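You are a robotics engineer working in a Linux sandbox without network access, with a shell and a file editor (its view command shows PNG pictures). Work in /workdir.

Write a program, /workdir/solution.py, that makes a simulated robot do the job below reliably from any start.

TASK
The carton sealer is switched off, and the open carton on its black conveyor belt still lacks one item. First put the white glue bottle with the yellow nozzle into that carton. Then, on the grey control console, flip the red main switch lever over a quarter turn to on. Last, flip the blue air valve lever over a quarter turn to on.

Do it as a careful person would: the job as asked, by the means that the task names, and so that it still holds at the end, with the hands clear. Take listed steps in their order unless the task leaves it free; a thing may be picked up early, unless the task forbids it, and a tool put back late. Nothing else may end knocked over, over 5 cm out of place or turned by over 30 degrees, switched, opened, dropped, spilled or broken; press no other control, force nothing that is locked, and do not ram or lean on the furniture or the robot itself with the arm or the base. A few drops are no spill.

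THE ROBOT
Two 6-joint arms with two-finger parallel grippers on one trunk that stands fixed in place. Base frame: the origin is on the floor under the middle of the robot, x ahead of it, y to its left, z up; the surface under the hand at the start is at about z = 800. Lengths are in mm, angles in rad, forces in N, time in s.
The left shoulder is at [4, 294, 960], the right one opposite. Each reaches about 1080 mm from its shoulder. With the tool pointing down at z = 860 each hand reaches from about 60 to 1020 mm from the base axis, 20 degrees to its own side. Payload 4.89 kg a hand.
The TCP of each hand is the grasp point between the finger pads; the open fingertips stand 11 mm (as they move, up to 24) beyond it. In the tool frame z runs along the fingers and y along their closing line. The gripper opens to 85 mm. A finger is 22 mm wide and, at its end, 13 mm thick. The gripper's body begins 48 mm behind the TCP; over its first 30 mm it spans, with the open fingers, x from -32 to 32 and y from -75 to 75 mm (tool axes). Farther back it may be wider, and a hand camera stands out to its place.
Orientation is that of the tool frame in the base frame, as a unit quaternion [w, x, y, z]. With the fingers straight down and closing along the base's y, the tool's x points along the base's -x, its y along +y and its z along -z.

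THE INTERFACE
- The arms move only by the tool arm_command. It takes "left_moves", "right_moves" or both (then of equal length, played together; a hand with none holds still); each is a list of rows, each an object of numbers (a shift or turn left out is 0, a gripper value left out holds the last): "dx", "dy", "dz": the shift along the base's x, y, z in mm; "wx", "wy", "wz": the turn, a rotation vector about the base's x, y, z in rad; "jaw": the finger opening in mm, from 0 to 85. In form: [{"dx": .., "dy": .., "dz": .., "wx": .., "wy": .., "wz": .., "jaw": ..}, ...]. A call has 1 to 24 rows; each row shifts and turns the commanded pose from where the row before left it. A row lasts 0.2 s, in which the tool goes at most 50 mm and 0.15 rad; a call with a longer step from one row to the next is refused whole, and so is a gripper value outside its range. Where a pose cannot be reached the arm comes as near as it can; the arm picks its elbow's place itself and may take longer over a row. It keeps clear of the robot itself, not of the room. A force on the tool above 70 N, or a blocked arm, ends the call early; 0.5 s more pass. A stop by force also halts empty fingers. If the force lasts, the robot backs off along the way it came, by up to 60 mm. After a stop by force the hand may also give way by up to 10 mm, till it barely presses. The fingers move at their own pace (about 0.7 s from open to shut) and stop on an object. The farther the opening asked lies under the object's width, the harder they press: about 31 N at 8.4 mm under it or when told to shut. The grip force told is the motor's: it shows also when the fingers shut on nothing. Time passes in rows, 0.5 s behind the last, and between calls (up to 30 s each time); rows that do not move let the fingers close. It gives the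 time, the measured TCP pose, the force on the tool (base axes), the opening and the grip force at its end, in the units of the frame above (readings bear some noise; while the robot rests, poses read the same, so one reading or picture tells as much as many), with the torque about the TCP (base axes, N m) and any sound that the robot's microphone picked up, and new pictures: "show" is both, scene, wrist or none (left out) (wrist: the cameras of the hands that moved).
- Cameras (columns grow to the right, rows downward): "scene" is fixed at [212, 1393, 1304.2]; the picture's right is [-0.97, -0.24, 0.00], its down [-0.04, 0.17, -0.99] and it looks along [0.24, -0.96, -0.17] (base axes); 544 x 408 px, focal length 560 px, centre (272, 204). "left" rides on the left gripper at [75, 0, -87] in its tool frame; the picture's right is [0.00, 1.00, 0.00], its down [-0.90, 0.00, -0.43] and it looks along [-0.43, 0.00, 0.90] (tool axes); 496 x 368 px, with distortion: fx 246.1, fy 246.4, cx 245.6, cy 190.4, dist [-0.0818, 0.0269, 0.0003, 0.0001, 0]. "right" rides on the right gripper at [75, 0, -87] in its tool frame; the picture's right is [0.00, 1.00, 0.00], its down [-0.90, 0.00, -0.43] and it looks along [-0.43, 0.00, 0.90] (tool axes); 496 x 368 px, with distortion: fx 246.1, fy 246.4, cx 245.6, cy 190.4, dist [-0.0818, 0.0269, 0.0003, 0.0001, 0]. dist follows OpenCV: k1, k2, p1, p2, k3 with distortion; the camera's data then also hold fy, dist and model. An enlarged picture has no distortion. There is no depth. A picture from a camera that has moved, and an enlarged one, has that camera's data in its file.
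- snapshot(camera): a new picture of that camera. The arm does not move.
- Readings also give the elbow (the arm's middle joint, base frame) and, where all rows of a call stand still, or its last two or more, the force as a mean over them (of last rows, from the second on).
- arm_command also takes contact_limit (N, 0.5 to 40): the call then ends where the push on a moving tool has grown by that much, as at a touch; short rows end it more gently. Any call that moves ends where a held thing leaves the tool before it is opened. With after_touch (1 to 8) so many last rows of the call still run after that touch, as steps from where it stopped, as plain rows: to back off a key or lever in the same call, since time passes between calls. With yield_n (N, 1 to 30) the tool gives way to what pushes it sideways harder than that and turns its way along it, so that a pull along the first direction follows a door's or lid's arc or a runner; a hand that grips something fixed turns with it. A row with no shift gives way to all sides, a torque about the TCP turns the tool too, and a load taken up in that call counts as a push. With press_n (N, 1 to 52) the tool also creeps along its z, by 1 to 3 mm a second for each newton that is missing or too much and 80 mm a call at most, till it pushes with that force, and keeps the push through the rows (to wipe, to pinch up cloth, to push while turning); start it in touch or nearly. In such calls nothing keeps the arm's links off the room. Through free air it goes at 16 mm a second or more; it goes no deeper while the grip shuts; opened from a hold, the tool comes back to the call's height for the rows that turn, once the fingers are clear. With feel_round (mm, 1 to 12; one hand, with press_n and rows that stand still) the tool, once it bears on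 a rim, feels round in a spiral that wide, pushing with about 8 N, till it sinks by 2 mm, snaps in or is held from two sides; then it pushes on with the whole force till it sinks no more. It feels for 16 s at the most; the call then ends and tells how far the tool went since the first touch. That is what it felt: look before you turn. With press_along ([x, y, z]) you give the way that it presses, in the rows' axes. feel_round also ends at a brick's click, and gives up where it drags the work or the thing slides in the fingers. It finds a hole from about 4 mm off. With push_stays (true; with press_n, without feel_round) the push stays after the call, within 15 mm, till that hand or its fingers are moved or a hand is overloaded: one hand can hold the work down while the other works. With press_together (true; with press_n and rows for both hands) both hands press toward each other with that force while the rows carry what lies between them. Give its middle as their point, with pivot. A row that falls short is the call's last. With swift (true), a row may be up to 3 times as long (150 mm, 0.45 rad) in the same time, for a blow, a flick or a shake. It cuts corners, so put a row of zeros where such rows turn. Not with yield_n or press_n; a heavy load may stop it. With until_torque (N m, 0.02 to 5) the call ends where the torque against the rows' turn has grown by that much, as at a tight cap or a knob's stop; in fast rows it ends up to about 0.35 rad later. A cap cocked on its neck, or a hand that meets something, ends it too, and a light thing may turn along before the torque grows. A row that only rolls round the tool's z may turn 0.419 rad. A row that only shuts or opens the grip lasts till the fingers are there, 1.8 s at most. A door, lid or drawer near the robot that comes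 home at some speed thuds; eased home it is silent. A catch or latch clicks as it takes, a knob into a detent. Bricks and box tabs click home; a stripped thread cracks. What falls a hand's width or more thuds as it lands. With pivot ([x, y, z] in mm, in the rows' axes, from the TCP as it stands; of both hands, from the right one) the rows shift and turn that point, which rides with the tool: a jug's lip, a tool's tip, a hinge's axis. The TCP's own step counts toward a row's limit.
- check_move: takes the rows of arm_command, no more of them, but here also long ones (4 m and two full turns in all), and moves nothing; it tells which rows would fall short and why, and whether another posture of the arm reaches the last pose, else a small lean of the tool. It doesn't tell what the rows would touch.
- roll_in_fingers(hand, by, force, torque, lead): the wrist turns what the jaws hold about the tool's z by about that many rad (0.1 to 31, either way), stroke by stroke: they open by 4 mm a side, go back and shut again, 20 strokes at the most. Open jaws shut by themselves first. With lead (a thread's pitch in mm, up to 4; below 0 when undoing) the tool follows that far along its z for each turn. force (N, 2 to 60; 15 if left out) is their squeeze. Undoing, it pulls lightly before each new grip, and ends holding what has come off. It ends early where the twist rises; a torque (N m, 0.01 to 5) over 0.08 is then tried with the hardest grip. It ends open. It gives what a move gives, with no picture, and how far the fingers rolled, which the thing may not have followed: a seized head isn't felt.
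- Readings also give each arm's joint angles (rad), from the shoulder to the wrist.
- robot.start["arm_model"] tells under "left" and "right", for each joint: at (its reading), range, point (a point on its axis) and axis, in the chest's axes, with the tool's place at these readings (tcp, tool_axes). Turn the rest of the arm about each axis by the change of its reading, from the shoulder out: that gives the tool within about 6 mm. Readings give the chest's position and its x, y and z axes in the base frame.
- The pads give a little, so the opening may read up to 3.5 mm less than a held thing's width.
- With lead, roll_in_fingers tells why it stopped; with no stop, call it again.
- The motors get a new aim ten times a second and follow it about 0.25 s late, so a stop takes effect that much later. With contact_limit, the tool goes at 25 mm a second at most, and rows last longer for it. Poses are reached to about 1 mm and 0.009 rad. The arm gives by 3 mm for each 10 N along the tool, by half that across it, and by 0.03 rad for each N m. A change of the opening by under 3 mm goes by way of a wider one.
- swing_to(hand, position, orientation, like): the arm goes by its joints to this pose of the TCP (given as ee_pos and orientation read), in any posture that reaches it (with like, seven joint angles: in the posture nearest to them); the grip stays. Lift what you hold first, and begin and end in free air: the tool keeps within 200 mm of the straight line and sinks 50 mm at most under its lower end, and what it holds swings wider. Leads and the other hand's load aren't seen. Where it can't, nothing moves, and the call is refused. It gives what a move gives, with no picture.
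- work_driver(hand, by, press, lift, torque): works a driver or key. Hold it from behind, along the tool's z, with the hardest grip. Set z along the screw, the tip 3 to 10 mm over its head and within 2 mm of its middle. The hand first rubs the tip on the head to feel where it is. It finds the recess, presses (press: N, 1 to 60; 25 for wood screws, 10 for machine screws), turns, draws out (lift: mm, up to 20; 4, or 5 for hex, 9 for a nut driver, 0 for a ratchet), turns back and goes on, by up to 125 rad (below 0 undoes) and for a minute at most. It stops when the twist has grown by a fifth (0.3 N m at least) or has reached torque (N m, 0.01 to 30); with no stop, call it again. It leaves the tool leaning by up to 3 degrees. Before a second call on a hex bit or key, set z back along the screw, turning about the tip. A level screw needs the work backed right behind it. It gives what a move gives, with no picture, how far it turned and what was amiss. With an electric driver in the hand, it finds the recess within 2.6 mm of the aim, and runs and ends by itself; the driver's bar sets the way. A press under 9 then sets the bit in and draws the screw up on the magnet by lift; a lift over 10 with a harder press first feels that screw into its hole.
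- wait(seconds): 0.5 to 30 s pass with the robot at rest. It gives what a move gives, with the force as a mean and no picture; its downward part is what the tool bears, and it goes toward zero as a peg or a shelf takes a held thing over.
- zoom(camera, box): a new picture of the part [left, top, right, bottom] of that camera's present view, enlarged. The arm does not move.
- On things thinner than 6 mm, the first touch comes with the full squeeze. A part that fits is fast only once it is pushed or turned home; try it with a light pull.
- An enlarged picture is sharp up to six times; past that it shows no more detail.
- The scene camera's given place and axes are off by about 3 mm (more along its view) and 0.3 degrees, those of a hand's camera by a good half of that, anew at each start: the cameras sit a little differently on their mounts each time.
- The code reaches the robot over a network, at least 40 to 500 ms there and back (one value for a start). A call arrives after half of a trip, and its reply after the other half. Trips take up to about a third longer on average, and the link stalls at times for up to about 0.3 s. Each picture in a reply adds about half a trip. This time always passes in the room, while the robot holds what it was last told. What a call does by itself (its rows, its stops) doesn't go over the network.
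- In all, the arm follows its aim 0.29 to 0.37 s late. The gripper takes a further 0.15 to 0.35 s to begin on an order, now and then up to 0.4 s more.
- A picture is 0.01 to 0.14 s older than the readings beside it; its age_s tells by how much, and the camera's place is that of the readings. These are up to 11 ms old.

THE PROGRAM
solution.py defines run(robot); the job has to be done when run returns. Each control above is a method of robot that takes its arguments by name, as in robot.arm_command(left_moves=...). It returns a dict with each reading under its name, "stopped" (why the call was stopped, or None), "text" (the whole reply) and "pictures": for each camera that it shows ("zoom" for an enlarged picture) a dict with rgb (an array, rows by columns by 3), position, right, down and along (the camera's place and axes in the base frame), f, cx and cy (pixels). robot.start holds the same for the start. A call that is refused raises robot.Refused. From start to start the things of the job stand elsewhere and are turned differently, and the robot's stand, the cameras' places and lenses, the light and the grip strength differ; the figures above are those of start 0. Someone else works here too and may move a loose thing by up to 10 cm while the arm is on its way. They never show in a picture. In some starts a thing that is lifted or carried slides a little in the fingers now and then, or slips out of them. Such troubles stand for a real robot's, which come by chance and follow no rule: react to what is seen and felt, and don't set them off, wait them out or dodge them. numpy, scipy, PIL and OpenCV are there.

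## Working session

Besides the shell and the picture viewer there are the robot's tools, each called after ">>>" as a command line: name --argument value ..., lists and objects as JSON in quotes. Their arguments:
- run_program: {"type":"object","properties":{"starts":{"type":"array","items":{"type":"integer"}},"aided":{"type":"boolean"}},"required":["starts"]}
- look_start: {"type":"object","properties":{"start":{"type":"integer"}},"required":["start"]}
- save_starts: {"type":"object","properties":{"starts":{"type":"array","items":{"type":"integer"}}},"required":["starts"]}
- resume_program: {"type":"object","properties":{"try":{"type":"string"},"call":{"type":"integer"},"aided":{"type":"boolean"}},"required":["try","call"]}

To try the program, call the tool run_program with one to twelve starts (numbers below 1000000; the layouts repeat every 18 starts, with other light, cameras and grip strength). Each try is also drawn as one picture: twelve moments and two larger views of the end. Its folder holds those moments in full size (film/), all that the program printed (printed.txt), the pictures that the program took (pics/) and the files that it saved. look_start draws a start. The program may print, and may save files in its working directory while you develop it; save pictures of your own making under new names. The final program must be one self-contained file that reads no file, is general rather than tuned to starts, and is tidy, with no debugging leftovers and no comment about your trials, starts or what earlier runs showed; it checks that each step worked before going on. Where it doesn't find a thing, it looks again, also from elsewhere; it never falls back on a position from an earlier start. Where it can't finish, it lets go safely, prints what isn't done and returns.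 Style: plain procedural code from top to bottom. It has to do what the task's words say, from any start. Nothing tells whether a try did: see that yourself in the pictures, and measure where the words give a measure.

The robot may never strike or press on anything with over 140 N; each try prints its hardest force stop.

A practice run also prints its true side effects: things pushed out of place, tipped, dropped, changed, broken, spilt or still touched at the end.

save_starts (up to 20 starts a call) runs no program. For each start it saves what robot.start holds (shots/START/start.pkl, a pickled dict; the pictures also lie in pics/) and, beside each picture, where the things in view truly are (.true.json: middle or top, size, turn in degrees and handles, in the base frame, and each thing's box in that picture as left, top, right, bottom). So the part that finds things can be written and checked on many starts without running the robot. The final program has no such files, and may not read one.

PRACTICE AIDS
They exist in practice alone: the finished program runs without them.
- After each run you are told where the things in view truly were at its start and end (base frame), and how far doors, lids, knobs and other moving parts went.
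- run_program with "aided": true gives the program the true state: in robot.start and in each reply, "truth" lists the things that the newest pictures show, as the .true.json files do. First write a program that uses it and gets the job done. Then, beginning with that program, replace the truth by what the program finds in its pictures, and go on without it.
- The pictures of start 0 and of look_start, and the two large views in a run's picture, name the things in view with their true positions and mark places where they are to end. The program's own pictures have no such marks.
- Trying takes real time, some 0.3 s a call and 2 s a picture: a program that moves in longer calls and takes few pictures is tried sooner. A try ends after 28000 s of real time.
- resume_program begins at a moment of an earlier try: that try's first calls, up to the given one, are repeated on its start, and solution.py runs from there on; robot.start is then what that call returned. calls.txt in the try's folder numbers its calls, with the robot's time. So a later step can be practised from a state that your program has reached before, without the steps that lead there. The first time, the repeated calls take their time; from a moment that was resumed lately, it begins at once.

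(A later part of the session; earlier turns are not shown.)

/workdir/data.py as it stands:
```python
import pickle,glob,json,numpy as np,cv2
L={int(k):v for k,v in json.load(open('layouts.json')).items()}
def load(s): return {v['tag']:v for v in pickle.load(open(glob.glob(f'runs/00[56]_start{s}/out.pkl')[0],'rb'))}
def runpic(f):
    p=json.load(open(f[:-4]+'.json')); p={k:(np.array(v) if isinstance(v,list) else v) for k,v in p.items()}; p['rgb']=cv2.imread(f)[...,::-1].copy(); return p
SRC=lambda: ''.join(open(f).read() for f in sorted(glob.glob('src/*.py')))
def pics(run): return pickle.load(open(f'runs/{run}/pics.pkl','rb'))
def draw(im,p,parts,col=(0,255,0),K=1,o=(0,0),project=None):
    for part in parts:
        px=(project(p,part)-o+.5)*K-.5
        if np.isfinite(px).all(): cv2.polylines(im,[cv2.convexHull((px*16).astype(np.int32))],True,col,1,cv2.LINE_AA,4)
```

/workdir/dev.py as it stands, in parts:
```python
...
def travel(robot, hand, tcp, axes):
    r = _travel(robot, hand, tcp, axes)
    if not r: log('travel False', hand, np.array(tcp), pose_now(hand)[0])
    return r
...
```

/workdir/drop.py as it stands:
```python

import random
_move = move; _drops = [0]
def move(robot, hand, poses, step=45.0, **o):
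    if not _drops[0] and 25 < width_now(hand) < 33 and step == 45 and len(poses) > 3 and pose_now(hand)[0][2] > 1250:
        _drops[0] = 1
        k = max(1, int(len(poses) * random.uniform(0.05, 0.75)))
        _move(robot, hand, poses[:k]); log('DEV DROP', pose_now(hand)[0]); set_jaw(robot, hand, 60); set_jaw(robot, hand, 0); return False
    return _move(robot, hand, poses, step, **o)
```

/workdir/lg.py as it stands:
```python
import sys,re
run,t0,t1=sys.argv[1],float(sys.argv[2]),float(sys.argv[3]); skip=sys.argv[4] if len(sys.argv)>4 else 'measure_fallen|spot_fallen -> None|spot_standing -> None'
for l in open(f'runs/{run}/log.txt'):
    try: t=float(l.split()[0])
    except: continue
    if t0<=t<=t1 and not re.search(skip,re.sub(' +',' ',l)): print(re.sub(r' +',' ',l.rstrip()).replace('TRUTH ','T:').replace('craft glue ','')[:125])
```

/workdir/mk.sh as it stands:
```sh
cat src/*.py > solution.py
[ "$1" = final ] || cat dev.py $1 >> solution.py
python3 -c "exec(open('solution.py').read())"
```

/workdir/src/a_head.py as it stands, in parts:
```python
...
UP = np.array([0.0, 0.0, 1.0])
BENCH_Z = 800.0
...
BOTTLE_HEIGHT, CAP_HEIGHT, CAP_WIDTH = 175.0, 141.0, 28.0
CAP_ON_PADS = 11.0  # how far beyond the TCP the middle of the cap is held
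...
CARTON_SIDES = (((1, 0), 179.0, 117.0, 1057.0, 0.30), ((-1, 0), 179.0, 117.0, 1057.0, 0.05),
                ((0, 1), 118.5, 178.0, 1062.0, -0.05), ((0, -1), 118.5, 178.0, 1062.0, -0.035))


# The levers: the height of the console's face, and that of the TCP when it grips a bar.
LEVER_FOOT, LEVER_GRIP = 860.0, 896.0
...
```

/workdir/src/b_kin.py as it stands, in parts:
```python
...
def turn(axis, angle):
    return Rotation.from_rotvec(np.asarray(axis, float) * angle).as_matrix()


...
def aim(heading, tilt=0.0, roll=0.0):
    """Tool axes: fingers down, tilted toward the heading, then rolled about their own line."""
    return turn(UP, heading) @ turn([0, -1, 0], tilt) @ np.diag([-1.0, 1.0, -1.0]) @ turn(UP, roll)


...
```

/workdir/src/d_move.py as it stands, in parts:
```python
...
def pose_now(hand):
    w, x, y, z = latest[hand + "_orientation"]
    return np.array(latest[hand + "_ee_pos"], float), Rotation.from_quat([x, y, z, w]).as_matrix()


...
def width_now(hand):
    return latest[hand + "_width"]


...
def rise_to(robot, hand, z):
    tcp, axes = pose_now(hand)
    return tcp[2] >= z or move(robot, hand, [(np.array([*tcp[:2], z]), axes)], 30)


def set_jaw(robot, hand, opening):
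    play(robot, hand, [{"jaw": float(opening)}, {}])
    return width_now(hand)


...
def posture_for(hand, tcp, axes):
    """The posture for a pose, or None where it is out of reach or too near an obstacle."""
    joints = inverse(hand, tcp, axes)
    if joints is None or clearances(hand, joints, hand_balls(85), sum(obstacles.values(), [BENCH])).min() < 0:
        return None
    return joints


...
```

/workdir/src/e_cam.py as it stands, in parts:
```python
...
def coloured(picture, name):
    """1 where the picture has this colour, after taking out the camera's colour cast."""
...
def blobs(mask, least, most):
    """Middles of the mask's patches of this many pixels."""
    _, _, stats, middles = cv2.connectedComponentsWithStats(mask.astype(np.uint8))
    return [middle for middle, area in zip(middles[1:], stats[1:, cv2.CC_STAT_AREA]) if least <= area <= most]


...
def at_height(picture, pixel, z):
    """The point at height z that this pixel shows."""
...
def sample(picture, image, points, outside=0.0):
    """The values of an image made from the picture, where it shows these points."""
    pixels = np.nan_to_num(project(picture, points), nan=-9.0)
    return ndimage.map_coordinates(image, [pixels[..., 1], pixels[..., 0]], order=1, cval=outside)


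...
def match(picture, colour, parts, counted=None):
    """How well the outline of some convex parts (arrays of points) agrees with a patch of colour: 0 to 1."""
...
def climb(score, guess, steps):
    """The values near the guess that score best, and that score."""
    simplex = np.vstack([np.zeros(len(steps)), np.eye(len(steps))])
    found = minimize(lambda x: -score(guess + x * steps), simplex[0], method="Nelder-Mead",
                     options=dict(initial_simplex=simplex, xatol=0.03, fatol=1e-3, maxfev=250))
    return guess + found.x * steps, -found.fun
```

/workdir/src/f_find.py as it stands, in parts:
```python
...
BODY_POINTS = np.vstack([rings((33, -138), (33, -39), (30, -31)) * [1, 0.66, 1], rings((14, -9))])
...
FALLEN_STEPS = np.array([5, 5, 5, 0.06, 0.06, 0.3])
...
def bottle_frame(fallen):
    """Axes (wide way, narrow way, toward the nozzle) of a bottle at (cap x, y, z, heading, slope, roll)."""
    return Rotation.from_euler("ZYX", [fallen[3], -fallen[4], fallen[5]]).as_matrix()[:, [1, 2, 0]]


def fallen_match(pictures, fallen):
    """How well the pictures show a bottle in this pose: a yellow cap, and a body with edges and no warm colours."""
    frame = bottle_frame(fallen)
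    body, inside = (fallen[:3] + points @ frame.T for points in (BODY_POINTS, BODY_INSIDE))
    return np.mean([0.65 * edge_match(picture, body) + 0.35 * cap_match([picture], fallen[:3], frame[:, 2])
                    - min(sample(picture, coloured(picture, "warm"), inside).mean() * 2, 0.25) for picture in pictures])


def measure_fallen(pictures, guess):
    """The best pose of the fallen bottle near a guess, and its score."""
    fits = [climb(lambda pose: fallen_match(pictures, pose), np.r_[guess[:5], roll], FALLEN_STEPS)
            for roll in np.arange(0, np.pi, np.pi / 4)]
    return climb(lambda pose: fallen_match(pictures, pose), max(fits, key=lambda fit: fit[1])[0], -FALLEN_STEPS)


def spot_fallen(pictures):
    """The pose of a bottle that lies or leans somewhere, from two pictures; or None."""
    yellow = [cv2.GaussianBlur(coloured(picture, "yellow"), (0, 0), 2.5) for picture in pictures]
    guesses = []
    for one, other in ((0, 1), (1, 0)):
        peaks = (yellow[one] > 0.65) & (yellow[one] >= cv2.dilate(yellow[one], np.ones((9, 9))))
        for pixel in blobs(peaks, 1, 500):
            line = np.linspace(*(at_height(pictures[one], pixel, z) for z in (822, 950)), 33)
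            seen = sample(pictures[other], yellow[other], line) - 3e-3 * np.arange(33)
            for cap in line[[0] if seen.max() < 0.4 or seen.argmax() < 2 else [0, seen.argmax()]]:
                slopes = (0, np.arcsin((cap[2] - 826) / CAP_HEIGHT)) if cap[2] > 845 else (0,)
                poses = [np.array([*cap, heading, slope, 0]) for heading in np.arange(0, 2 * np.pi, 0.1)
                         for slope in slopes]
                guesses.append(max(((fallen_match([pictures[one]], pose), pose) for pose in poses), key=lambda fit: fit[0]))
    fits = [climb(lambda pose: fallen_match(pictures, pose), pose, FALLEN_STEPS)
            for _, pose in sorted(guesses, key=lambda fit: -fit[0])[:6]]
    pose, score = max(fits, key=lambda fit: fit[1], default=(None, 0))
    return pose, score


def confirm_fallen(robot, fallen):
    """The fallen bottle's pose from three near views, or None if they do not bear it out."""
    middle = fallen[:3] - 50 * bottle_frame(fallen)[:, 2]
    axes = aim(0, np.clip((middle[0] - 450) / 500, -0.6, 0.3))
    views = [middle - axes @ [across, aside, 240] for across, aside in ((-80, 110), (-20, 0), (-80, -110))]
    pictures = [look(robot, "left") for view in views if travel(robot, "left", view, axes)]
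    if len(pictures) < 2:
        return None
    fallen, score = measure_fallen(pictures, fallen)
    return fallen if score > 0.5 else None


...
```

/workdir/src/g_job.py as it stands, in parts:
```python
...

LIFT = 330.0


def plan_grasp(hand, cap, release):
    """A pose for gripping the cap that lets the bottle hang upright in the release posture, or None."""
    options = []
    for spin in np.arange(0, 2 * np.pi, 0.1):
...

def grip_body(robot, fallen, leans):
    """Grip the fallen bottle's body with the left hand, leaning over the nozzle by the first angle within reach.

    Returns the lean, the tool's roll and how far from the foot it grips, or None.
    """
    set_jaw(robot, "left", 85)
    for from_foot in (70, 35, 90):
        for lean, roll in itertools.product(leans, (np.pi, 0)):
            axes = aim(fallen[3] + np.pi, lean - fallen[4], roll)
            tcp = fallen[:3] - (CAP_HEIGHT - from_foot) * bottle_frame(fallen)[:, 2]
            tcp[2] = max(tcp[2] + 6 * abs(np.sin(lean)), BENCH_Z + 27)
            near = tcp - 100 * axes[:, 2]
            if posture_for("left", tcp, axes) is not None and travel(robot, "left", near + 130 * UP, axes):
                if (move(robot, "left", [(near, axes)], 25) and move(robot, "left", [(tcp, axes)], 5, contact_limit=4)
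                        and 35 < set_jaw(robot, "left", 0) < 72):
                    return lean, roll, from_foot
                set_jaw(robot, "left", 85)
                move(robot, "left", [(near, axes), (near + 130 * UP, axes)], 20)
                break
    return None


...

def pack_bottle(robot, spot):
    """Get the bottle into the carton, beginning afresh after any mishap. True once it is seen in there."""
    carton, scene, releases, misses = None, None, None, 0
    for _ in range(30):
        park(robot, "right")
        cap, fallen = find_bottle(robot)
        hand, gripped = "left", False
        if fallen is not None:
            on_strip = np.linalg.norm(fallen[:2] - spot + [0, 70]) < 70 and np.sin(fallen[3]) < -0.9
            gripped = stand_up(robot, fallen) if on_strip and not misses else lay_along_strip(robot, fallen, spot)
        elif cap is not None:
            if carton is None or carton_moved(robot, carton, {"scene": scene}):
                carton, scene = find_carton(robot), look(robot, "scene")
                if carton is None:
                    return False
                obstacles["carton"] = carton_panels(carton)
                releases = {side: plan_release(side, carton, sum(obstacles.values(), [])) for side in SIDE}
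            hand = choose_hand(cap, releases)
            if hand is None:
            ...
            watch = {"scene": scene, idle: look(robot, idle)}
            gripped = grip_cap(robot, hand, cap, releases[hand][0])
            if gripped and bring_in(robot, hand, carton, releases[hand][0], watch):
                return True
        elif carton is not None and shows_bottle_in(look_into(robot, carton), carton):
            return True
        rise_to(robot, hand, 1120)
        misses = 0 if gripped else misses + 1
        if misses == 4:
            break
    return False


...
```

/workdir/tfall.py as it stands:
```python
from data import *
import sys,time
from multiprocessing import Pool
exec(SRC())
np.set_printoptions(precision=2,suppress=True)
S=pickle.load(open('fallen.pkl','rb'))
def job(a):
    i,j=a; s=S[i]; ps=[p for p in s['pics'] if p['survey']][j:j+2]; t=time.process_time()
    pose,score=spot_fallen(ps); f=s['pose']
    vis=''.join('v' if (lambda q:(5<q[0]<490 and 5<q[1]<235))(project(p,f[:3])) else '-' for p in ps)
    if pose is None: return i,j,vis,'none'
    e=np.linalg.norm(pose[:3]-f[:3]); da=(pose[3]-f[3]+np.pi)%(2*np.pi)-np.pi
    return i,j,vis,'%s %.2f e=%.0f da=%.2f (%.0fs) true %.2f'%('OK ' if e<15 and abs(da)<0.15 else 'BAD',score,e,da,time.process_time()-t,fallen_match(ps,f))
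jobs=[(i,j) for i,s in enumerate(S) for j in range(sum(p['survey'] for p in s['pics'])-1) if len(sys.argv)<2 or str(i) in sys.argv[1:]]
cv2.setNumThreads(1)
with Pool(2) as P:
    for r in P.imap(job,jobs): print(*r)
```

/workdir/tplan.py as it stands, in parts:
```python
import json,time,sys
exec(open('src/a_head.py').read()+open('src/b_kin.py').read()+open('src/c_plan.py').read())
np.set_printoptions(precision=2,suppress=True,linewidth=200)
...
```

```bash
cd /workdir && python3 - <<'E'
s=open('src/f_find.py').read()
old=s[s.index('def spot_fallen'):s.index('def confirm_fallen')]
s=s.replace(old,'''def likely_caps(picture, other):
    """Places of a cap that would explain the picture's yellow patches: on the bench, and where the other agrees."""
    yellow, other_yellow = (cv2.GaussianBlur(coloured(view, "yellow"), (0, 0), 2.5) for view in (picture, other))
    caps = []
    for pixel in blobs((yellow > 0.65) & (yellow >= cv2.dilate(yellow, np.ones((9, 9)))), 1, 500):
        line = np.linspace(*(at_height(picture, pixel, z) for z in (LYING_Z, 950)), 33)
        seen = sample(other, other_yellow, line) - 3e-3 * np.arange(33)
        caps += [line[0], line[seen.argmax()]] if seen.max() > 0.4 and seen.argmax() > 1 else [line[0]]
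    return caps


def spot_fallen(pictures):
    """The pose of a bottle that lies or leans somewhere, from two pictures; or None."""
    guesses = []
    for picture, other in (pictures, pictures[::-1]):
        for cap in likely_caps(picture, other):
            for slope in (0, np.arcsin((cap[2] - LYING_Z) / CAP_HEIGHT)) if cap[2] > LYING_Z + 20 else (0,):
                poses = np.array([(*cap, heading, slope, 0) for heading in np.arange(0, 2 * np.pi, 0.1)])
                scores = np.array([fallen_match([picture], pose) for pose in poses])
                peaks = scores >= ndimage.maximum_filter1d(scores, 9, mode="wrap")
                guesses += zip(poses[peaks], scores[peaks])
    fits = [climb(lambda pose: fallen_match(pictures, pose), pose, FALLEN_STEPS)
            for pose, _ in sorted(guesses, key=lambda fit: -fit[1])[:20]]
    pose, score = max(fits, key=lambda fit: fit[1], default=(None, 0))
    return pose, score


''')
open('src/f_find.py','w').write(s)
s=open('src/a_head.py').read()
s=s.replace('''is held
''','''is held
LYING_Z = 822.0  # the height of its middle when it lies on the bench
''').replace("-0.035))\n\n\n","-0.035))\n\n")
open('src/a_head.py','w').write(s)
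E
OMP_NUM_THREADS=1 OPENBLAS_NUM_THREADS=1 python3 tfall.py 0 5 6 9 11 14 17 19
```

```text
0 0 vv OK  0.52 e=8 da=-0.02 (12s) true 0.50
0 1 v- BAD 0.33 e=793 da=0.14 (8s) true 0.25
0 2 -v BAD 0.33 e=831 da=1.65 (9s) true 0.26
0 3 vv OK  0.55 e=7 da=-0.03 (14s) true 0.53
0 4 vv OK  0.51 e=7 da=-0.05 (10s) true 0.54
5 0 vv OK  0.60 e=4 da=0.01 (10s) true 0.59
5 1 v- OK  0.41 e=2 da=-0.00 (9s) true 0.38
5 2 -- BAD 0.42 e=529 da=1.69 (9s) true 0.24
5 3 -v OK  0.46 e=8 da=0.04 (13s) true 0.45
5 4 vv OK  0.65 e=4 da=0.02 (9s) true 0.65
5 5 vv OK  0.66 e=5 da=0.02 (9s) true 0.65
6 0 vv OK  0.66 e=2 da=0.00 (10s) true 0.63
6 1 v- OK  0.35 e=7 da=0.02 (10s) true 0.34
6 2 -- BAD 0.32 e=498 da=-1.74 (9s) true 0.07
6 3 -v BAD 0.38 e=571 da=1.28 (11s) true 0.36
6 4 vv OK  0.66 e=2 da=0.01 (11s) true 0.66
6 5 v- OK  0.45 e=1 da=0.01 (8s) true 0.45
6 6 -- BAD 0.30 e=1203 da=1.01 (7s) true 0.12
9 0 vv OK  0.58 e=6 da=0.04 (8s) true 0.59
11 0 vv OK  0.57 e=12 da=0.02 (10s) true 0.48
14 0 vv OK  0.57 e=1 da=0.02 (7s) true 0.55
17 0 v- OK  0.45 e=8 da=-0.01 (8s) true 0.42
17 1 -- BAD 0.36 e=1114 da=2.03 (10s) true 0.23
17 2 -- BAD 0.30 e=389 da=0.31 (9s) true 0.30
17 3 -v OK  0.53 e=2 da=-0.00 (9s) true 0.51
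17 4 vv OK  0.64 e=3 da=-0.00 (9s) true 0.62
19 0 vv OK  0.56 e=4 da=0.01 (9s) true 0.54
19 1 vv OK  0.58 e=3 da=0.00 (11s) true 0.56
19 2 vv OK  0.65 e=6 da=-0.00 (13s) true 0.62
19 3 vv OK  0.59 e=4 da=-0.00 (15s) true 0.58
19 4 vv BAD 0.54 e=15 da=1.34 (11s) true 0.58
19 5 vv OK  0.40 e=12 da=0.03 (10s) true 0.50
19 6 vv BAD 0.35 e=817 da=1.29 (10s) true 0.30
```

```bash
cd /workdir && cat > v.py <<'E'
from data import *
exec(SRC())
np.set_printoptions(precision=2,suppress=True)
S=pickle.load(open('fallen.pkl','rb'))
s=S[19]; f=s['pose']
sv=[p for p in s['pics'] if p['survey']]
bad,sc=spot_fallen(sv[4:6]); print(bad,sc)
near=[p for p in s['pics'] if not p['survey']]
print([round(p['time']) for p in near])
ims=[]
for k in range(0,len(near)-2,3):
    ps=near[k:k+3]
    a=measure_fallen(ps,f); b=measure_fallen(ps,bad)
    print(k,a[0],round(a[1],2),'|',b[0],round(b[1],2))
    if k<9:
      for p in ps:
        im=p['rgb'].copy()
        for x,c in ((a[0],(0,255,0)),(b[0],(255,0,0))): draw(im,p,[x[:3]+BODY_POINTS@bottle_frame(x).T],c,project=project)
        ims.append(im[:260])
for i,s in enumerate(S):
    near=[p for p in s['pics'] if not p['survey']]
    if len(near)>=3: 
        a=measure_fallen(near[:3],s['pose']); print(i,round(a[1],2),round(np.linalg.norm(a[0][:3]-s['pose'][:3])),a[0][3:].round(2),end=' ; ')
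cv2.imwrite('view/a.png',np.vstack([np.hstack(ims[i:i+3]) for i in range(0,6,3)])[...,::-1])
E
python3 v.py
```

```text
[526.35 206.79 823.08   1.69   0.1    0.24] 0.5355086724451882
[257, 259, 262, 284, 286, 289, 305, 308, 310, 366, 369, 371, 387, 390, 392, 498, 501, 563, 566, 568, 658, 664, 679]
0 [511.05 209.96 821.27   0.34  -0.03   0.01] 0.56 | [522.02 207.65 828.71   1.7    0.08   1.6 ] 0.32
3 [511.5  211.33 826.59   0.35   0.05   0.08] 0.6 | [522.39 209.62 828.13   1.68   0.11   0.  ] 0.43
6 [511.05 211.33 824.44   0.35   0.02   0.06] 0.6 | [521.93 213.04 827.78   1.63   0.     0.09] 0.43
9 [510.68 211.48 825.41   0.36   0.04  -0.02] 0.56 | [520.95 210.87 829.68   1.64   0.05   2.55] 0.43
12 [511.29 211.32 825.09   0.35   0.02   0.03] 0.6 | [522.25 211.59 827.39   1.67   0.08   0.04] 0.42
15 [511.05 211.49 827.83   0.35   0.02   0.15] 0.57 | [519.4  209.35 828.99   1.67   0.07   0.19] 0.39
18 [511.06 210.86 825.75   0.36   0.02  -0.06] 0.57 | [524.06 204.73 827.71   1.69   0.09   0.16] 0.38
1 0.57 0 [-2.25 -0.   -0.05] ; 2 0.65 1 [ 2.33 -0.02 -0.1 ] ; 3 0.67 1 [4.7  0.02 0.06] ; 4 0.65 2 [ 0.68 -0.01  3.11] ; 5 0.08 3 [ 2.97 -0.03 -0.11] ; 6 0.39 5 [-2.83 -0.    0.02] ; 7 0.67 1 [-1.85  0.01 -0.09] ; 8 0.69 1 [-1.58  0.03  0.  ] ; 9 0.54 2 [ 0.24  0.37 -0.04] ; 10 0.67 1 [-1.57  0.02  0.09] ; 11 0.65 2 [-1.58  0.01 -0.14] ; 12 0.69 2 [-1.98  0.03  0.13] ; 13 0.68 2 [-1.64 -0.   -0.05] ; 14 0.64 1 [-1.    0.02 -0.03] ; 15 0.67 0 [-0.95  0.01 -0.02] ; 16 0.68 1 [-1.58  0.04 -0.11] ; 17 0.01 9 [-2.08  0.11  0.75] ; 18 0.64 2 [-3.22 -0.02  0.01] ; 19 0.56 4 [ 0.34 -0.03  0.01] ; 20 0.64 0 [ 2.22 -0.01 -0.05] ; 21 0.66 1 [4.71 0.03 0.24] ; 22 0.66 2 [-1.56  0.01  0.06] ; 23 0.67 1 [-4.35  0.02  0.02] ; 24 0.66 1 [-4.38  0.01  0.03] ; 25 0.69 1 [-1.57  0.02  0.04] ; 
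```

View /workdir/view/a.png

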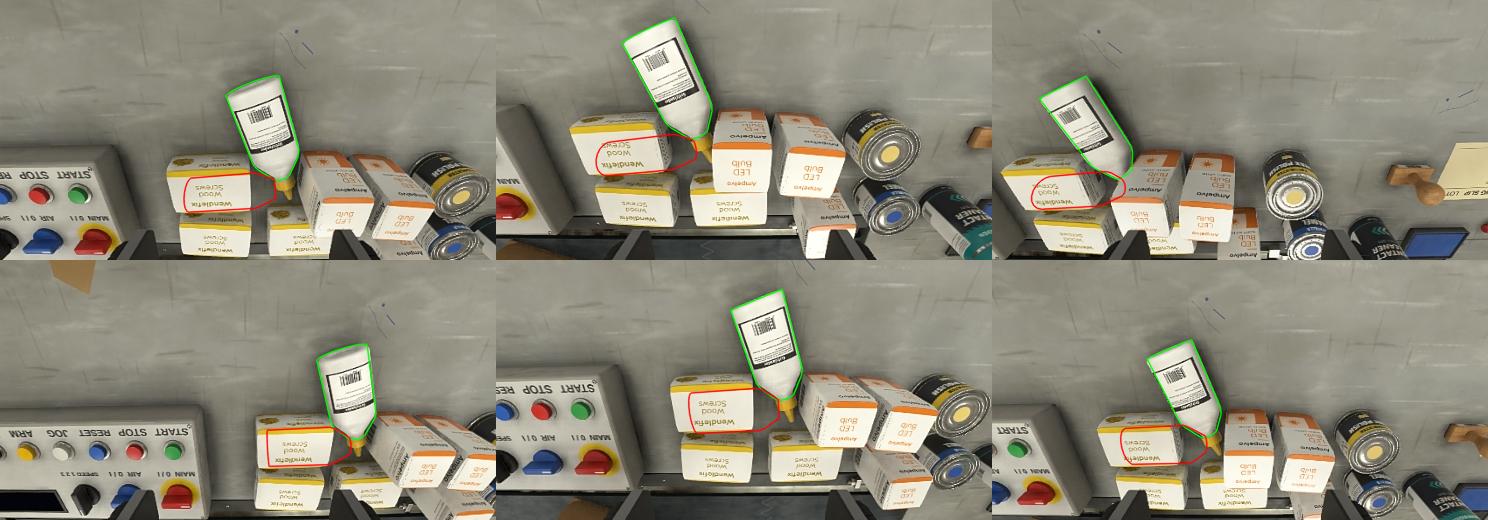

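```bash
cd /workdir && python3 - <<'E'
s=open('src/f_find.py').read()
s=s.replace('''    return pose, score


def confirm''','''    return pose if score > 0.42 else None


def confirm''')
open('src/f_find.py','w').write(s)
s=open('src/g_job.py').read()
old=s[s.index('def grip_body'):s.index('def pack_bottle')]
s=s.replace(old,'''def grip_fallen(robot, fallen, from_foot, leans):
    """Grip the fallen bottle so far from its foot, leaning the left hand by the first angle that is within reach.

    Returns the lean and the tool's roll, or None if the bottle is not in the fingers.
    """
    opening = 85 if from_foot < CAP_HEIGHT else CAP_WIDTH + 16
    set_jaw(robot, "left", opening)
    for lean, roll in itertools.product(leans, (np.pi, 0)):
        axes = aim(fallen[3] + np.pi, lean - fallen[4], roll)
        tcp = fallen[:3] - (CAP_HEIGHT - from_foot) * bottle_frame(fallen)[:, 2]
        tcp[2] = max(tcp[2] + 6 * abs(np.sin(lean)), BENCH_Z + 27)
        near = tcp - 100 * axes[:, 2]
        if posture_for("left", tcp, axes) is not None and travel(robot, "left", near + 130 * UP, axes):
            if (move(robot, "left", [(near, axes)], 25) and move(robot, "left", [(tcp, axes)], 5, contact_limit=4)
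                    and 0.45 < set_jaw(robot, "left", 0) / opening < 0.85):
                return lean, roll
            set_jaw(robot, "left", opening)
            move(robot, "left", [(near, axes)], 20)
            break
    return None


def set_down(robot, tcp, axes):
    """Lower what the left hand holds till it rests, at most to this pose; let go and draw back."""
    if width_now("left") > 3:
        move(robot, "left", [(tcp, axes)], 4, contact_limit=4)
    set_jaw(robot, "left", 85)
    tcp, axes = pose_now("left")
    move(robot, "left", [(tcp - 130 * axes[:, 2], axes)], 20)


def lay_along_strip(robot, fallen, spot, from_foot):
    """Lay the fallen bottle on the bare strip of the bench, its nozzle to the robot's right. True if it was gripped."""
    grip = grip_fallen(robot, fallen, from_foot, fallen[4] + np.array([0, 0.4, -0.4, 0.75, -0.75]))
    if grip is not None:
        tcp, axes = np.array([spot[0], spot[1] + BODY_GRIP - from_foot, LYING_Z]), aim(np.pi / 2, *grip)
        if rise_to(robot, "left", 1040):
            travel(robot, "left", tcp + 220 * UP, axes)
        if width_now("left") > 3 and from_foot < CAP_HEIGHT:
            move(robot, "left", [(tcp + 60 * UP, axes)], 25)
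        set_down(robot, tcp, axes)
    return grip is not None


def stand_up(robot, fallen):
    """Raise the bottle that lies on the bare strip and stand it on its foot. True if it was gripped."""
    grip = grip_fallen(robot, fallen, BODY_GRIP, [0.7])
    if grip is not None:
        lean, roll = grip
        tcp, axes = pose_now("left")
        upright = aim(fallen[3] + np.pi, lean - np.pi / 2, roll)
        high = np.array([*tcp[:2], BENCH_Z + BODY_GRIP + 45])
        move(robot, "left", [(high, axes), (high, upright)], 25)
        set_down(robot, high - 52 * UP, upright)
    return grip is not None


''')
s=s.replace('''            on_strip = np.linalg.norm(fallen[:2] - spot + [0, 70]) < 70 and np.sin(fallen[3]) < -0.9
            gripped = stand_up(robot, fallen) if on_strip and not misses else lay_along_strip(robot, fallen, spot)
''','''            if not misses and np.linalg.norm(fallen[:2] - spot + [0, 70]) < 70 and np.sin(fallen[3]) < -0.9:
                gripped = stand_up(robot, fallen)
            else:
                gripped = lay_along_strip(robot, fallen, spot, FALLEN_GRIPS[misses])
''').replace("if misses == 4:","if misses == len(FALLEN_GRIPS):")
s=s.replace('''LIFT = 330.0
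''','''LIFT = 330.0

# How far from its foot a fallen bottle is gripped: by choice, and on each further attempt.
BODY_GRIP = 70.0
FALLEN_GRIPS = (BODY_GRIP, 35.0, 90.0, CAP_HEIGHT, BODY_GRIP, CAP_HEIGHT)
''')
open('src/g_job.py','w').write(s)
E
sed -i 's/grip_body/grip_fallen/' dev.py
cat >> drop.py <<'E'
E
bash mk.sh drop.py; grep -n "DEV DROP" runs/019_*/log.txt
```

```text
runs/019_start41/log.txt:29:  57.3    DEV DROP [ 413.2   58.7 1326. ]
runs/019_start43/log.txt:29:  68.8    DEV DROP [ 521.8   14.3 1339.2]
runs/019_start47/log.txt:34:  66.5    DEV DROP [ 466.8  246.8 1317.6]
runs/019_start50/log.txt:176: 497.3    DEV DROP [ 491.2   45.1 1358.8]
runs/019_start52/log.txt:66: 197.4    DEV DROP [ 380.   104.8 1364. ]
runs/019_start54/log.txt:33:  66.0    DEV DROP [ 453.3  345.7 1297. ]
```

```bash
cd /workdir && awk '{print}' runs/019_start43/calls.txt | sed -n '36,56p' | cut -c1-90; echo; grep -nE " (199|20[0-9])\.[0-9]" runs/019_start52/calls.txt | cut -c1-90
```

```text
36 79.9 s arm_command
37 80.2 s snapshot
38 85.5 s arm_command
39 85.9 s snapshot
40 98.5 s arm_command
41 100.2 s arm_command
42 100.6 s snapshot
43 102.7 s arm_command
44 103.1 s snapshot
45 105.5 s arm_command
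46 105.9 s snapshot
47 110.2 s arm_command
48 113.8 s arm_command
49 116.1 s arm_command
50 120.9 s arm_command
51 122.3 s arm_command
52 125.8 s arm_command
53 127.2 s arm_command
54 129.4 s arm_command
55 134.0 s arm_command
56 135.5 s arm_command

85:85 199.3 s arm_command
86:86 201.5 s arm_command
87:87 203.6 s arm_command
88:88 209.4 s arm_command
```

>>> resume_program --try "019_start43" --call 35 --aided true

```text
start 43: the program ran to its end; ended at 109 s after 13 calls; force stops 0; side effects: glue was dropped, not set down; picture: runs/022_start43/film.png
truly, at the start (base frame, mm): craft glue bottle middle [379.0, 3.0, 887.0], turned -87.0 degrees; main switch middle [590.0, -70.0, 872.0], turned to 0.0 degrees (shut 0.0, open 90.0); air valve middle [590.0, -150.0, 872.0], turned to 0.0 degrees (shut 0.0, open 90.0); trailing flap of the open carton middle [749.0, 13.0, 1115.0], turned to 3.0 degrees (shut 90.0, open 0.0); light bulb box middle [474.0, 190.0, 859.0], turned -82.0 degrees
truly, at the end (base frame, mm): craft glue bottle middle [544.0, -125.0, 882.0], turned 3.0 degrees; main switch middle [590.0, -70.0, 872.0], turned to 0.2 degrees (shut 0.0, open 90.0); air valve middle [590.0, -150.0, 872.0], turned to -0.0 degrees (shut 0.0, open 90.0)
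truly, parts that move: main switch turns from 0 (shut) to 90 (open) degrees: 0 at the start, 0 to 0.2 on the way, 0.2 at the end; air valve turns from 0 (shut) to 90 (open) degrees: 0 at the start, 0 to 0 on the way, -0 at the end; trailing flap of the open carton turns from 90 (shut) to 0 (open) degrees: 3 at the start, 3 to 3 on the way, 3 at the end; reset button slides from 0 (shut) to 5 (open) mm: -0 at the start, -0 to -0 on the way, -0 at the end; stop button slides from 0 (shut) to 5 (open) mm: -0 at the start, -0 to -0 on the way, -0 at the end; jog button slides from 0 (shut) to 5 (open) mm: -0 at the start, -0 to -0 on the way, -0 at the end; start button slides from 0 (shut) to 5 (open) mm: -0 at the start, -0 to -0 on the way, -0 at the end; arm button slides from 0 (shut) to 5 (open) mm: -0 at the start, -0 to -0 on the way, -0 at the end
Not done: the glue bottle is not in the carton; the main switch is not on; the air valve is not on.
```

```bash
cd /workdir && cat > exp.py <<'E'
def find_levers(robot): return {'red':np.array([590,-70,np.pi/2]),'blue':np.array([590,-150,np.pi/2])}
E
grep -m2 "lever red\|spot_levers" runs/019_start43/log.txt | cut -c1-150; bash mk.sh exp.py
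```

```text
   1.9  spot_levers  -> {red:[589.52 -70.59   1.34],blue:[ 587.8  -152.1     1.56]} 
```

>>> resume_program --try "019_start43" --call 35 --aided true

```text
start 43: the program ran to its end; ended at 459 s after 133 calls; force stops 0; side effects: none; picture: runs/023_start43/film.png
truly, at the start (base frame, mm): craft glue bottle middle [379.0, 3.0, 887.0], turned -87.0 degrees; main switch middle [590.0, -70.0, 872.0], turned to 0.0 degrees (shut 0.0, open 90.0); air valve middle [590.0, -150.0, 872.0], turned to 0.0 degrees (shut 0.0, open 90.0); trailing flap of the open carton middle [749.0, 13.0, 1115.0], turned to 3.0 degrees (shut 90.0, open 0.0); light bulb box middle [474.0, 190.0, 859.0], turned -82.0 degrees
truly, at the end (base frame, mm): craft glue bottle middle [402.0, -9.0, 821.0], turned 10.0 degrees; main switch middle [590.0, -70.0, 872.0], turned to 0.2 degrees (shut 0.0, open 90.0); air valve middle [590.0, -150.0, 872.0], turned to -0.0 degrees (shut 0.0, open 90.0)
truly, parts that move: main switch turns from 0 (shut) to 90 (open) degrees: 0 at the start, 0 to 0.2 on the way, 0.2 at the end; air valve turns from 0 (shut) to 90 (open) degrees: 0 at the start, 0 to 0 on the way, -0 at the end; trailing flap of the open carton turns from 90 (shut) to 0 (open) degrees: 3 at the start, 3 to 3 on the way, 3 at the end; stop button slides from 0 (shut) to 5 (open) mm: -0 at the start, -0 to 3.6 on the way, -0 at the end; reset button slides from 0 (shut) to 5 (open) mm: -0 at the start, -0 to -0 on the way, -0 at the end; start button slides from 0 (shut) to 5 (open) mm: -0 at the start, -0 to -0 on the way, -0 at the end; jog button slides from 0 (shut) to 5 (open) mm: -0 at the start, -0 to -0 on the way, -0 at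 the end; speed dial turns from 0 (shut) to 90 (open) degrees: 45 at the start, 45 to 45 on the way, 45 at the end
Not done: the glue bottle is not in the carton; the main switch is not on; the air valve is not on.
```

```bash
cd /workdir && python3 lg.py 023_start43 70 470 'measure_fallen|spot_standing -> None|NEWPOS|spot_fallen -> \[|confirm_fallen -> \['
```

```text
 73.2 T:bottle [ 544. -125. 882. 3. 92.]
 73.2 T:main switch [590. -70. 872. 0.2 0. ]
 73.2 T:air valve [ 590. -150. 872. -0. 0.]
 103.5 find_bottle -> (None,[ 540.54 -178.87 889.25 4.68 0.06 2.98]) (10.1s)
 108.7 width left 85.2 z 1118.8
 122.4 HEARD click
 122.4 width left 66.3 z 885.5
 122.4 grip_fallen -> (0.06,3.14)
 124.6 T:bottle [ 544. -124. 1036. 2. 92.]
 127.3 T:bottle [ 336. -66. 1038. 4. 96.]
 129.8 T:bottle [336. -66. 877. 4. 96.]
 133.9 STOP stopped in row 15 (left hand): the force on the tool changed by as muc [335.3, -50.3, 826.7] [401.4, -400.0, 1400
 133.9 T:bottle [336. -66. 824. 3. 90.]
 135.9 width left 85.5 z 826.9
 135.9 T:bottle [330. -66. 821. 2. 90.]
 138.4 lay_along_strip -> True
 171.6 find_bottle -> (None,[ 331.88 -118.57 822.04 4.75 0.04 2.88]) (9.8s)
 187.0 STOP stopped in row 21 (left hand): the force on the tool changed by as muc [329.3, -52.6, 833.9] [401.5, -400.0, 1400
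 187.0 T:bottle [402. -9. 821. 10. 90.]
 190.5 grip_fallen -> None
 190.5 stand_up -> False
 223.0 find_bottle -> (None,[412.09 -60.63 821.15 4.88 0.01 0.02]) (9.0s)
 236.4 STOP stopped in row 15 (left hand): the force on the tool changed by as muc [393.9, 44.3, 862.2] [401.4, -400.1, 1400.
 239.7 grip_fallen -> None
 239.7 lay_along_strip -> False
 272.1 find_bottle -> (None,[411.28 -60.58 821.4 4.87 0.03 0.03]) (10.6s)
 287.6 STOP stopped in row 16 (left hand): the force on the tool changed by as muc [403.3, -10.1, 862.3] [401.4, -400.0, 1400
 290.8 grip_fallen -> None
 290.8 lay_along_strip -> False
 322.5 find_bottle -> (None,[411.36 -60.88 823.64 4.87 0.03 0.02]) (9.4s)
 327.0 width left 44.0 z 1072.9
 338.9 STOP stopped in row 19 (left hand): the force on the tool changed by as muc [411.7, -60.8, 845.7] [401.4, -400.0, 1400
 342.4 grip_fallen -> None
 342.4 lay_along_strip -> False
 375.7 find_bottle -> (None,[411.38 -60.74 822.66 4.88 0.03 -0.05]) (9.6s)
 380.5 width left 85.4 z 1070.8
 391.8 STOP stopped in row 16 (left hand): the force on the tool changed by as muc [399.4, 9.3, 862.5] [401.4, -400.1, 1400.4
 395.1 grip_fallen -> None
 395.1 lay_along_strip -> False
 426.5 find_bottle -> (None,[411.04 -60.84 823.57 4.87 0.04 -0.07]) (8.8s)
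 430.9 width left 44.3 z 1071.9
 442.9 STOP stopped in row 19 (left hand): the force on the tool changed by as muc [411.2, -61.2, 845.7] [401.3, -400.0, 1400
 446.4 grip_fallen -> None
 446.4 lay_along_strip -> False
 448.9 pack_bottle -> False (67.8s)
```

```bash
cd /workdir && python3 - <<'E'
import glob,re,numpy as np
for d in sorted(glob.glob('runs/0[12]*/log.txt')):
    prev=None;held=False
    for l in open(d):
        if re.search(r'width (left|right) [1-6]\d\.',l): held=True
        m=re.match(r'\s*([\d.]+)\s+TRUTH (craft glue bottle|open carton.?) \[(.*)\]',l)
        if m and m[2].startswith('craft'):
            v=np.array(m[3].split(),float)
            if prev is not None and not held and np.linalg.norm(v[:2]-prev[:2])>8 and abs(v[2]-prev[2])<5: print(d[5:-8],m[1],prev,v)
            prev=v;held=False
E
grep -n "18[0-9]\.[0-9] s" runs/023_start43/calls.txt; grep -h "NEWPOS" runs/018*/log.txt | wc -l
```

```text
013_start13 70.3 [376. 470. 889.  17.   6.] [373. 462. 888.  17.   0.]
017_start9 208.1 [ 266.  164. 1036.  -16.   90.] [ 3.390e+02 -7.200e+01  1.036e+03 -1.000e+00  9.000e+01]
019_start47 124.2 [ 379.  170. 1028.  -23.   92.] [ 387.  -69. 1029.    0.   93.]
019_start50 174.1 [ 303.    9. 1033.   36.   90.] [ 336.  -73. 1035.    0.   91.]
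019_start50 384.9 [ 278. -171. 1027.  -27.   91.] [ 335.  -71. 1030.    0.   92.]
019_start50 555.4 [ 417.   17. 1032.  -95.   90.] [ 334.  -73. 1036.    0.   89.]
019_start54 182.1 [340. -69. 821. 180.  92.] [ 340.  -16.  821. -179.   90.]
019_start54 353.4 [ 300.  129.  821. -159.   90.] [ 299.  120.  821. -161.   90.]
019_start54 408.6 [ 342.  -51. 1038.   16.   92.] [ 338.  -63. 1037.    0.   92.]
023_start43 127.3 [ 544. -124. 1036.    2.   92.] [ 336.  -66. 1038.    4.   96.]
023_start43 187.0 [330. -66. 821.   2.  90.] [402.  -9. 821.  10.  90.]
72:72 181.8 s arm_command
73:73 187.0 s arm_command
74:74 188.4 s arm_command
102
```

```bash
cd /workdir && cat > v.py <<'E'
from data import *
P=[p for p in pics('023_start43') if 160<p['time']<225 and p['cam']=='left']
print([(round(p['time']),p['cam']) for p in P])
ims=[p['rgb'][:280] for p in P[:3]+P[-3:]]
cv2.imwrite('view/a.png',np.vstack([np.hstack(ims[i:i+3]) for i in range(0,len(ims),3)])[...,::-1])
E
python3 v.py
```

```text
[(166, 'left'), (169, 'left'), (172, 'left'), (197, 'left'), (203, 'left'), (217, 'left'), (220, 'left'), (223, 'left')]
```

View /workdir/view/a.png

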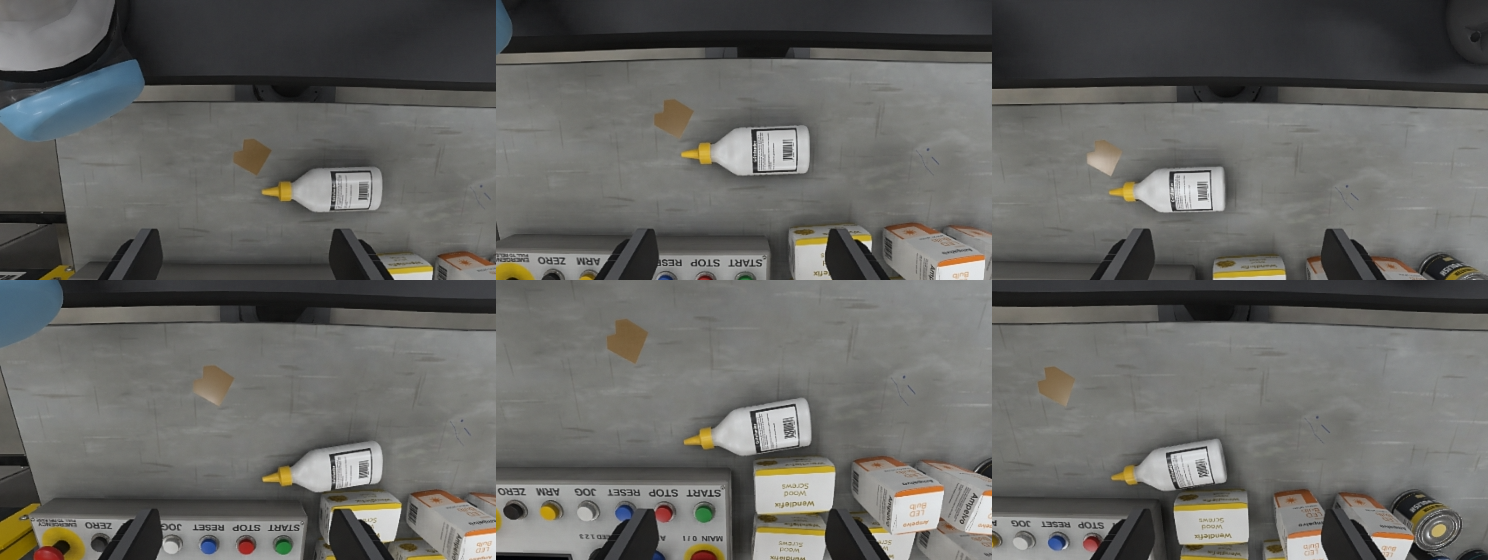

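```bash
cd /workdir && python3 - <<'E'
s=open('src/g_job.py').read()
s=s.replace('''    opening = 85 if from_foot < CAP_HEIGHT else CAP_WIDTH + 16
''','''    axis = bottle_frame(fallen)[:, 2]
    opening, slant = (85, 0) if from_foot < CAP_HEIGHT else (CAP_WIDTH + 10, -0.45 * axis[1])  # off the console
''').replace('''        axes = aim(fallen[3] + np.pi, lean - fallen[4], roll)
        tcp = fallen[:3] - (CAP_HEIGHT - from_foot) * bottle_frame(fallen)[:, 2]
        tcp[2] = max(tcp[2] + 6 * abs(np.sin(lean)), BENCH_Z + 27)
''','''        axes = turn(axis, slant) @ aim(fallen[3] + np.pi, lean - fallen[4], roll)
        tcp = fallen[:3] - (CAP_HEIGHT - from_foot) * axis + 6 * abs(np.sin(lean)) * UP
        tcp -= axes[:, 2] * (CAP_ON_PADS if from_foot == CAP_HEIGHT else 0)
        tcp[2] = max(tcp[2], BENCH_Z + 27)
''').replace("0.45 < set_jaw(robot, \"left\", 0) / opening < 0.85","0.45 < set_jaw(robot, \"left\", 0) / opening < 0.87")
open('src/g_job.py','w').write(s)
E
cat >> exp.py <<'E'
FALLEN_GRIPS=(CAP_HEIGHT,)+FALLEN_GRIPS[1:]
E
bash mk.sh exp.py; sed -n 74,78p runs/023_start43/calls.txt
```

```text
74 188.4 s arm_command
75 190.5 s arm_command
76 193.1 s arm_command
77 197.2 s arm_command
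78 197.6 s snapshot
```

>>> resume_program --try "023_start43" --call 76 --aided true

```text
start 43: the program ran to its end; ended at 588 s after 147 calls; force stops 0; side effects: none; picture: runs/024_start43/film.png
truly, at the start (base frame, mm): craft glue bottle middle [379.0, 3.0, 887.0], turned -87.0 degrees; main switch middle [590.0, -70.0, 872.0], turned to 0.0 degrees (shut 0.0, open 90.0); air valve middle [590.0, -150.0, 872.0], turned to 0.0 degrees (shut 0.0, open 90.0); trailing flap of the open carton middle [749.0, 13.0, 1115.0], turned to 3.0 degrees (shut 90.0, open 0.0); light bulb box middle [474.0, 190.0, 859.0], turned -82.0 degrees
truly, at the end (base frame, mm): craft glue bottle middle [791.0, 51.0, 901.0], turned 73.0 degrees; open carton top [924.0, 22.0, 814.0], turned 3.0 degrees; main switch middle [590.0, -70.0, 872.0], turned to 90.0 degrees (shut 0.0, open 90.0); air valve middle [590.0, -150.0, 872.0], turned to 90.0 degrees (shut 0.0, open 90.0)
truly, parts that move: main switch turns from 0 (shut) to 90 (open) degrees: 0 at the start, 0 to 90 on the way, 90 at the end; air valve turns from 0 (shut) to 90 (open) degrees: 0 at the start, 0 to 90 on the way, 90 at the end; trailing flap of the open carton turns from 90 (shut) to 0 (open) degrees: 3 at the start, 3 to 3 on the way, 3 at the end; stop button slides from 0 (shut) to 5 (open) mm: -0 at the start, -0 to 3.4 on the way, -0 at the end; reset button slides from 0 (shut) to 5 (open) mm: -0 at the start, -0 to -0 on the way, -0 at the end; start button slides from 0 (shut) to 5 (open) mm: -0 at the start, -0 to -0 on the way, -0 at the end; jog button slides from 0 (shut) to 5 (open) mm: -0 at the start, -0 to -0 on the way, -0 at the end; speed dial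 turns from 0 (shut) to 90 (open) degrees: 45 at the start, 45 to 45 on the way, 45 at the end
Done.
```

```bash
cd /workdir && python3 lg.py 024_start43 190 600 'measure_fallen|spot_standing|NEWPOS|spot_fallen|confirm_fallen -> \[|lever|cap_in_hand|carton'
```

```text
 190.7 T:bottle [397. -13. 821. 8. 90.]
 190.7 T:main switch [590. -70. 872. 0.2 0. ]
 190.7 T:air valve [ 590. -150. 872. -0. 0.]
 221.8 find_bottle -> (None,[404.31 -64.47 822.75 4.84 0.04 0.1 ]) (10.3s)
 226.4 width left 38.1 z 1074.2
 240.4 width left 29.4 z 835.1
 240.4 T:bottle in hand [34.1 -0.41 52.56]
 240.4 grip_fallen -> (0.79,3.14)
 242.9 T:bottle in hand [26.98 -1.17 58.6 ]
 251.0 T:bottle in hand [-13.21 -0.31 68.21]
 252.7 STOP stopped in row 4 (left hand): the force on the tool changed by as much [334.7, -122.0, 942.8] [401.4, -399.9, 140
 254.9 width left 85.2 z 943.0
 254.9 T:bottle [ 313. -132. 821. -9. 90.]
 257.5 lay_along_strip -> True
 291.9 find_bottle -> (None,[ 304.68 -184.32 824.11 4.56 0.05 -0.2 ]) (9.7s)
 297.6 width left 38.4 z 1066.0
 301.4 travel False left [ 255.64 -221.08 1049.27] [ 294.2 -127.9 1051.3]
 302.7 travel False left [ 255.64 -221.08 1049.27] [ 293.9 -128.6 1052.2]
 304.6 travel False left [ 266.78 -135.35 1048.29] [ 285.3 -130.7 1057.6]
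 319.0 width left 29.3 z 834.6
 319.0 T:bottle in hand [-52.99 -0.89 -5.45]
 319.0 grip_fallen -> (-0.35,0)
 337.1 STOP stopped in row 5 (left hand): the force on the tool changed by as much [334.7, -121.8, 839.0] [401.4, -399.9, 140
 339.6 width left 85.3 z 839.2
 339.6 T:bottle [328. -70. 821. 5. 90.]
 342.0 lay_along_strip -> True
 374.5 find_bottle -> (None,[ 332.79 -123.06 824.04 4.78 0.02 0.18]) (9.9s)
 392.6 width left 65.1 z 825.6
 392.6 grip_fallen -> (0.70,3.14)
 397.2 T:bottle [329. -59. 932. 6. 2.]
 400.9 STOP stopped in row 14 (left hand): the force on the tool changed by as muc [328.1, -53.1, 871.6] [401.5, -399.8, 1400
 400.9 T:bottle [328. -59. 888. 6. 2.]
 402.7 width left 84.9 z 871.7
 402.7 T:bottle [329. -56. 887. 6. 0.]
 405.2 stand_up -> True
 416.9 find_bottle -> ([328.03 -58.09 941. ],None)
 429.2 plan_release (left) -> ([0.31 1.14 0.2 1.11 1.6 2.93],2.13) (1.6s)
 429.2 plan_release (right) -> ([0.33 1.14 0.2 1.17 1.6 2.88],5.60)
 429.2 choose_hand -> left
 436.8 width left 70.5 z 1469.3
 458.1 width left 29.3 z 951.3
 458.1 T:bottle in hand [12.13 -0.96 63.19]
 458.1 grip_cap -> True
 483.5 width left 47.8 z 967.0
 483.5 T:bottle [791. 51. 901. 73. 0.]
 486.3 shows_bottle_in -> True
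 495.1 bring_in -> True (1.1s)
 495.1 pack_bottle -> True (37.2s)
 507.3 width right 36.8 z 1400.4
 531.3 width right 12.1 z 896.9
 534.9 T:main switch [590. -70. 872. 77.2 0. ]
 538.5 STOP stopped in row 14 (right hand): the torque grew by the amount asked; t [399.8, 679.3, 1400.3] [588.8, -70.1, 897.
 538.5 HEARD click
 538.5 T:main switch [590. -70. 872. 90. 0.]
 540.4 width right 36.2 z 897.0
 543.0 turn_on (red) -> True
 566.0 width right 11.9 z 896.0
 569.5 T:air valve [ 590. -150. 872. 76.4 0. ]
 573.3 STOP stopped in row 15 (right hand): the torque grew by the amount asked; t [399.8, 679.2, 1400.3] [589.7, -150.1, 895
 573.3 HEARD click
 573.3 T:air valve [ 590. -150. 872. 90. 0.]
 575.3 width right 35.6 z 895.9
 578.0 turn_on (blue) -> True
```

```bash
cd /workdir && bash mk.sh drop.py && tail -12 solution.py | head -3
```

```text
        c = clearances(hand, np.array(qs), tool, b).min()
        if c < 25: log('NEAR', k, hand, '%.0f' % c, r[-1][0])
    return r
```

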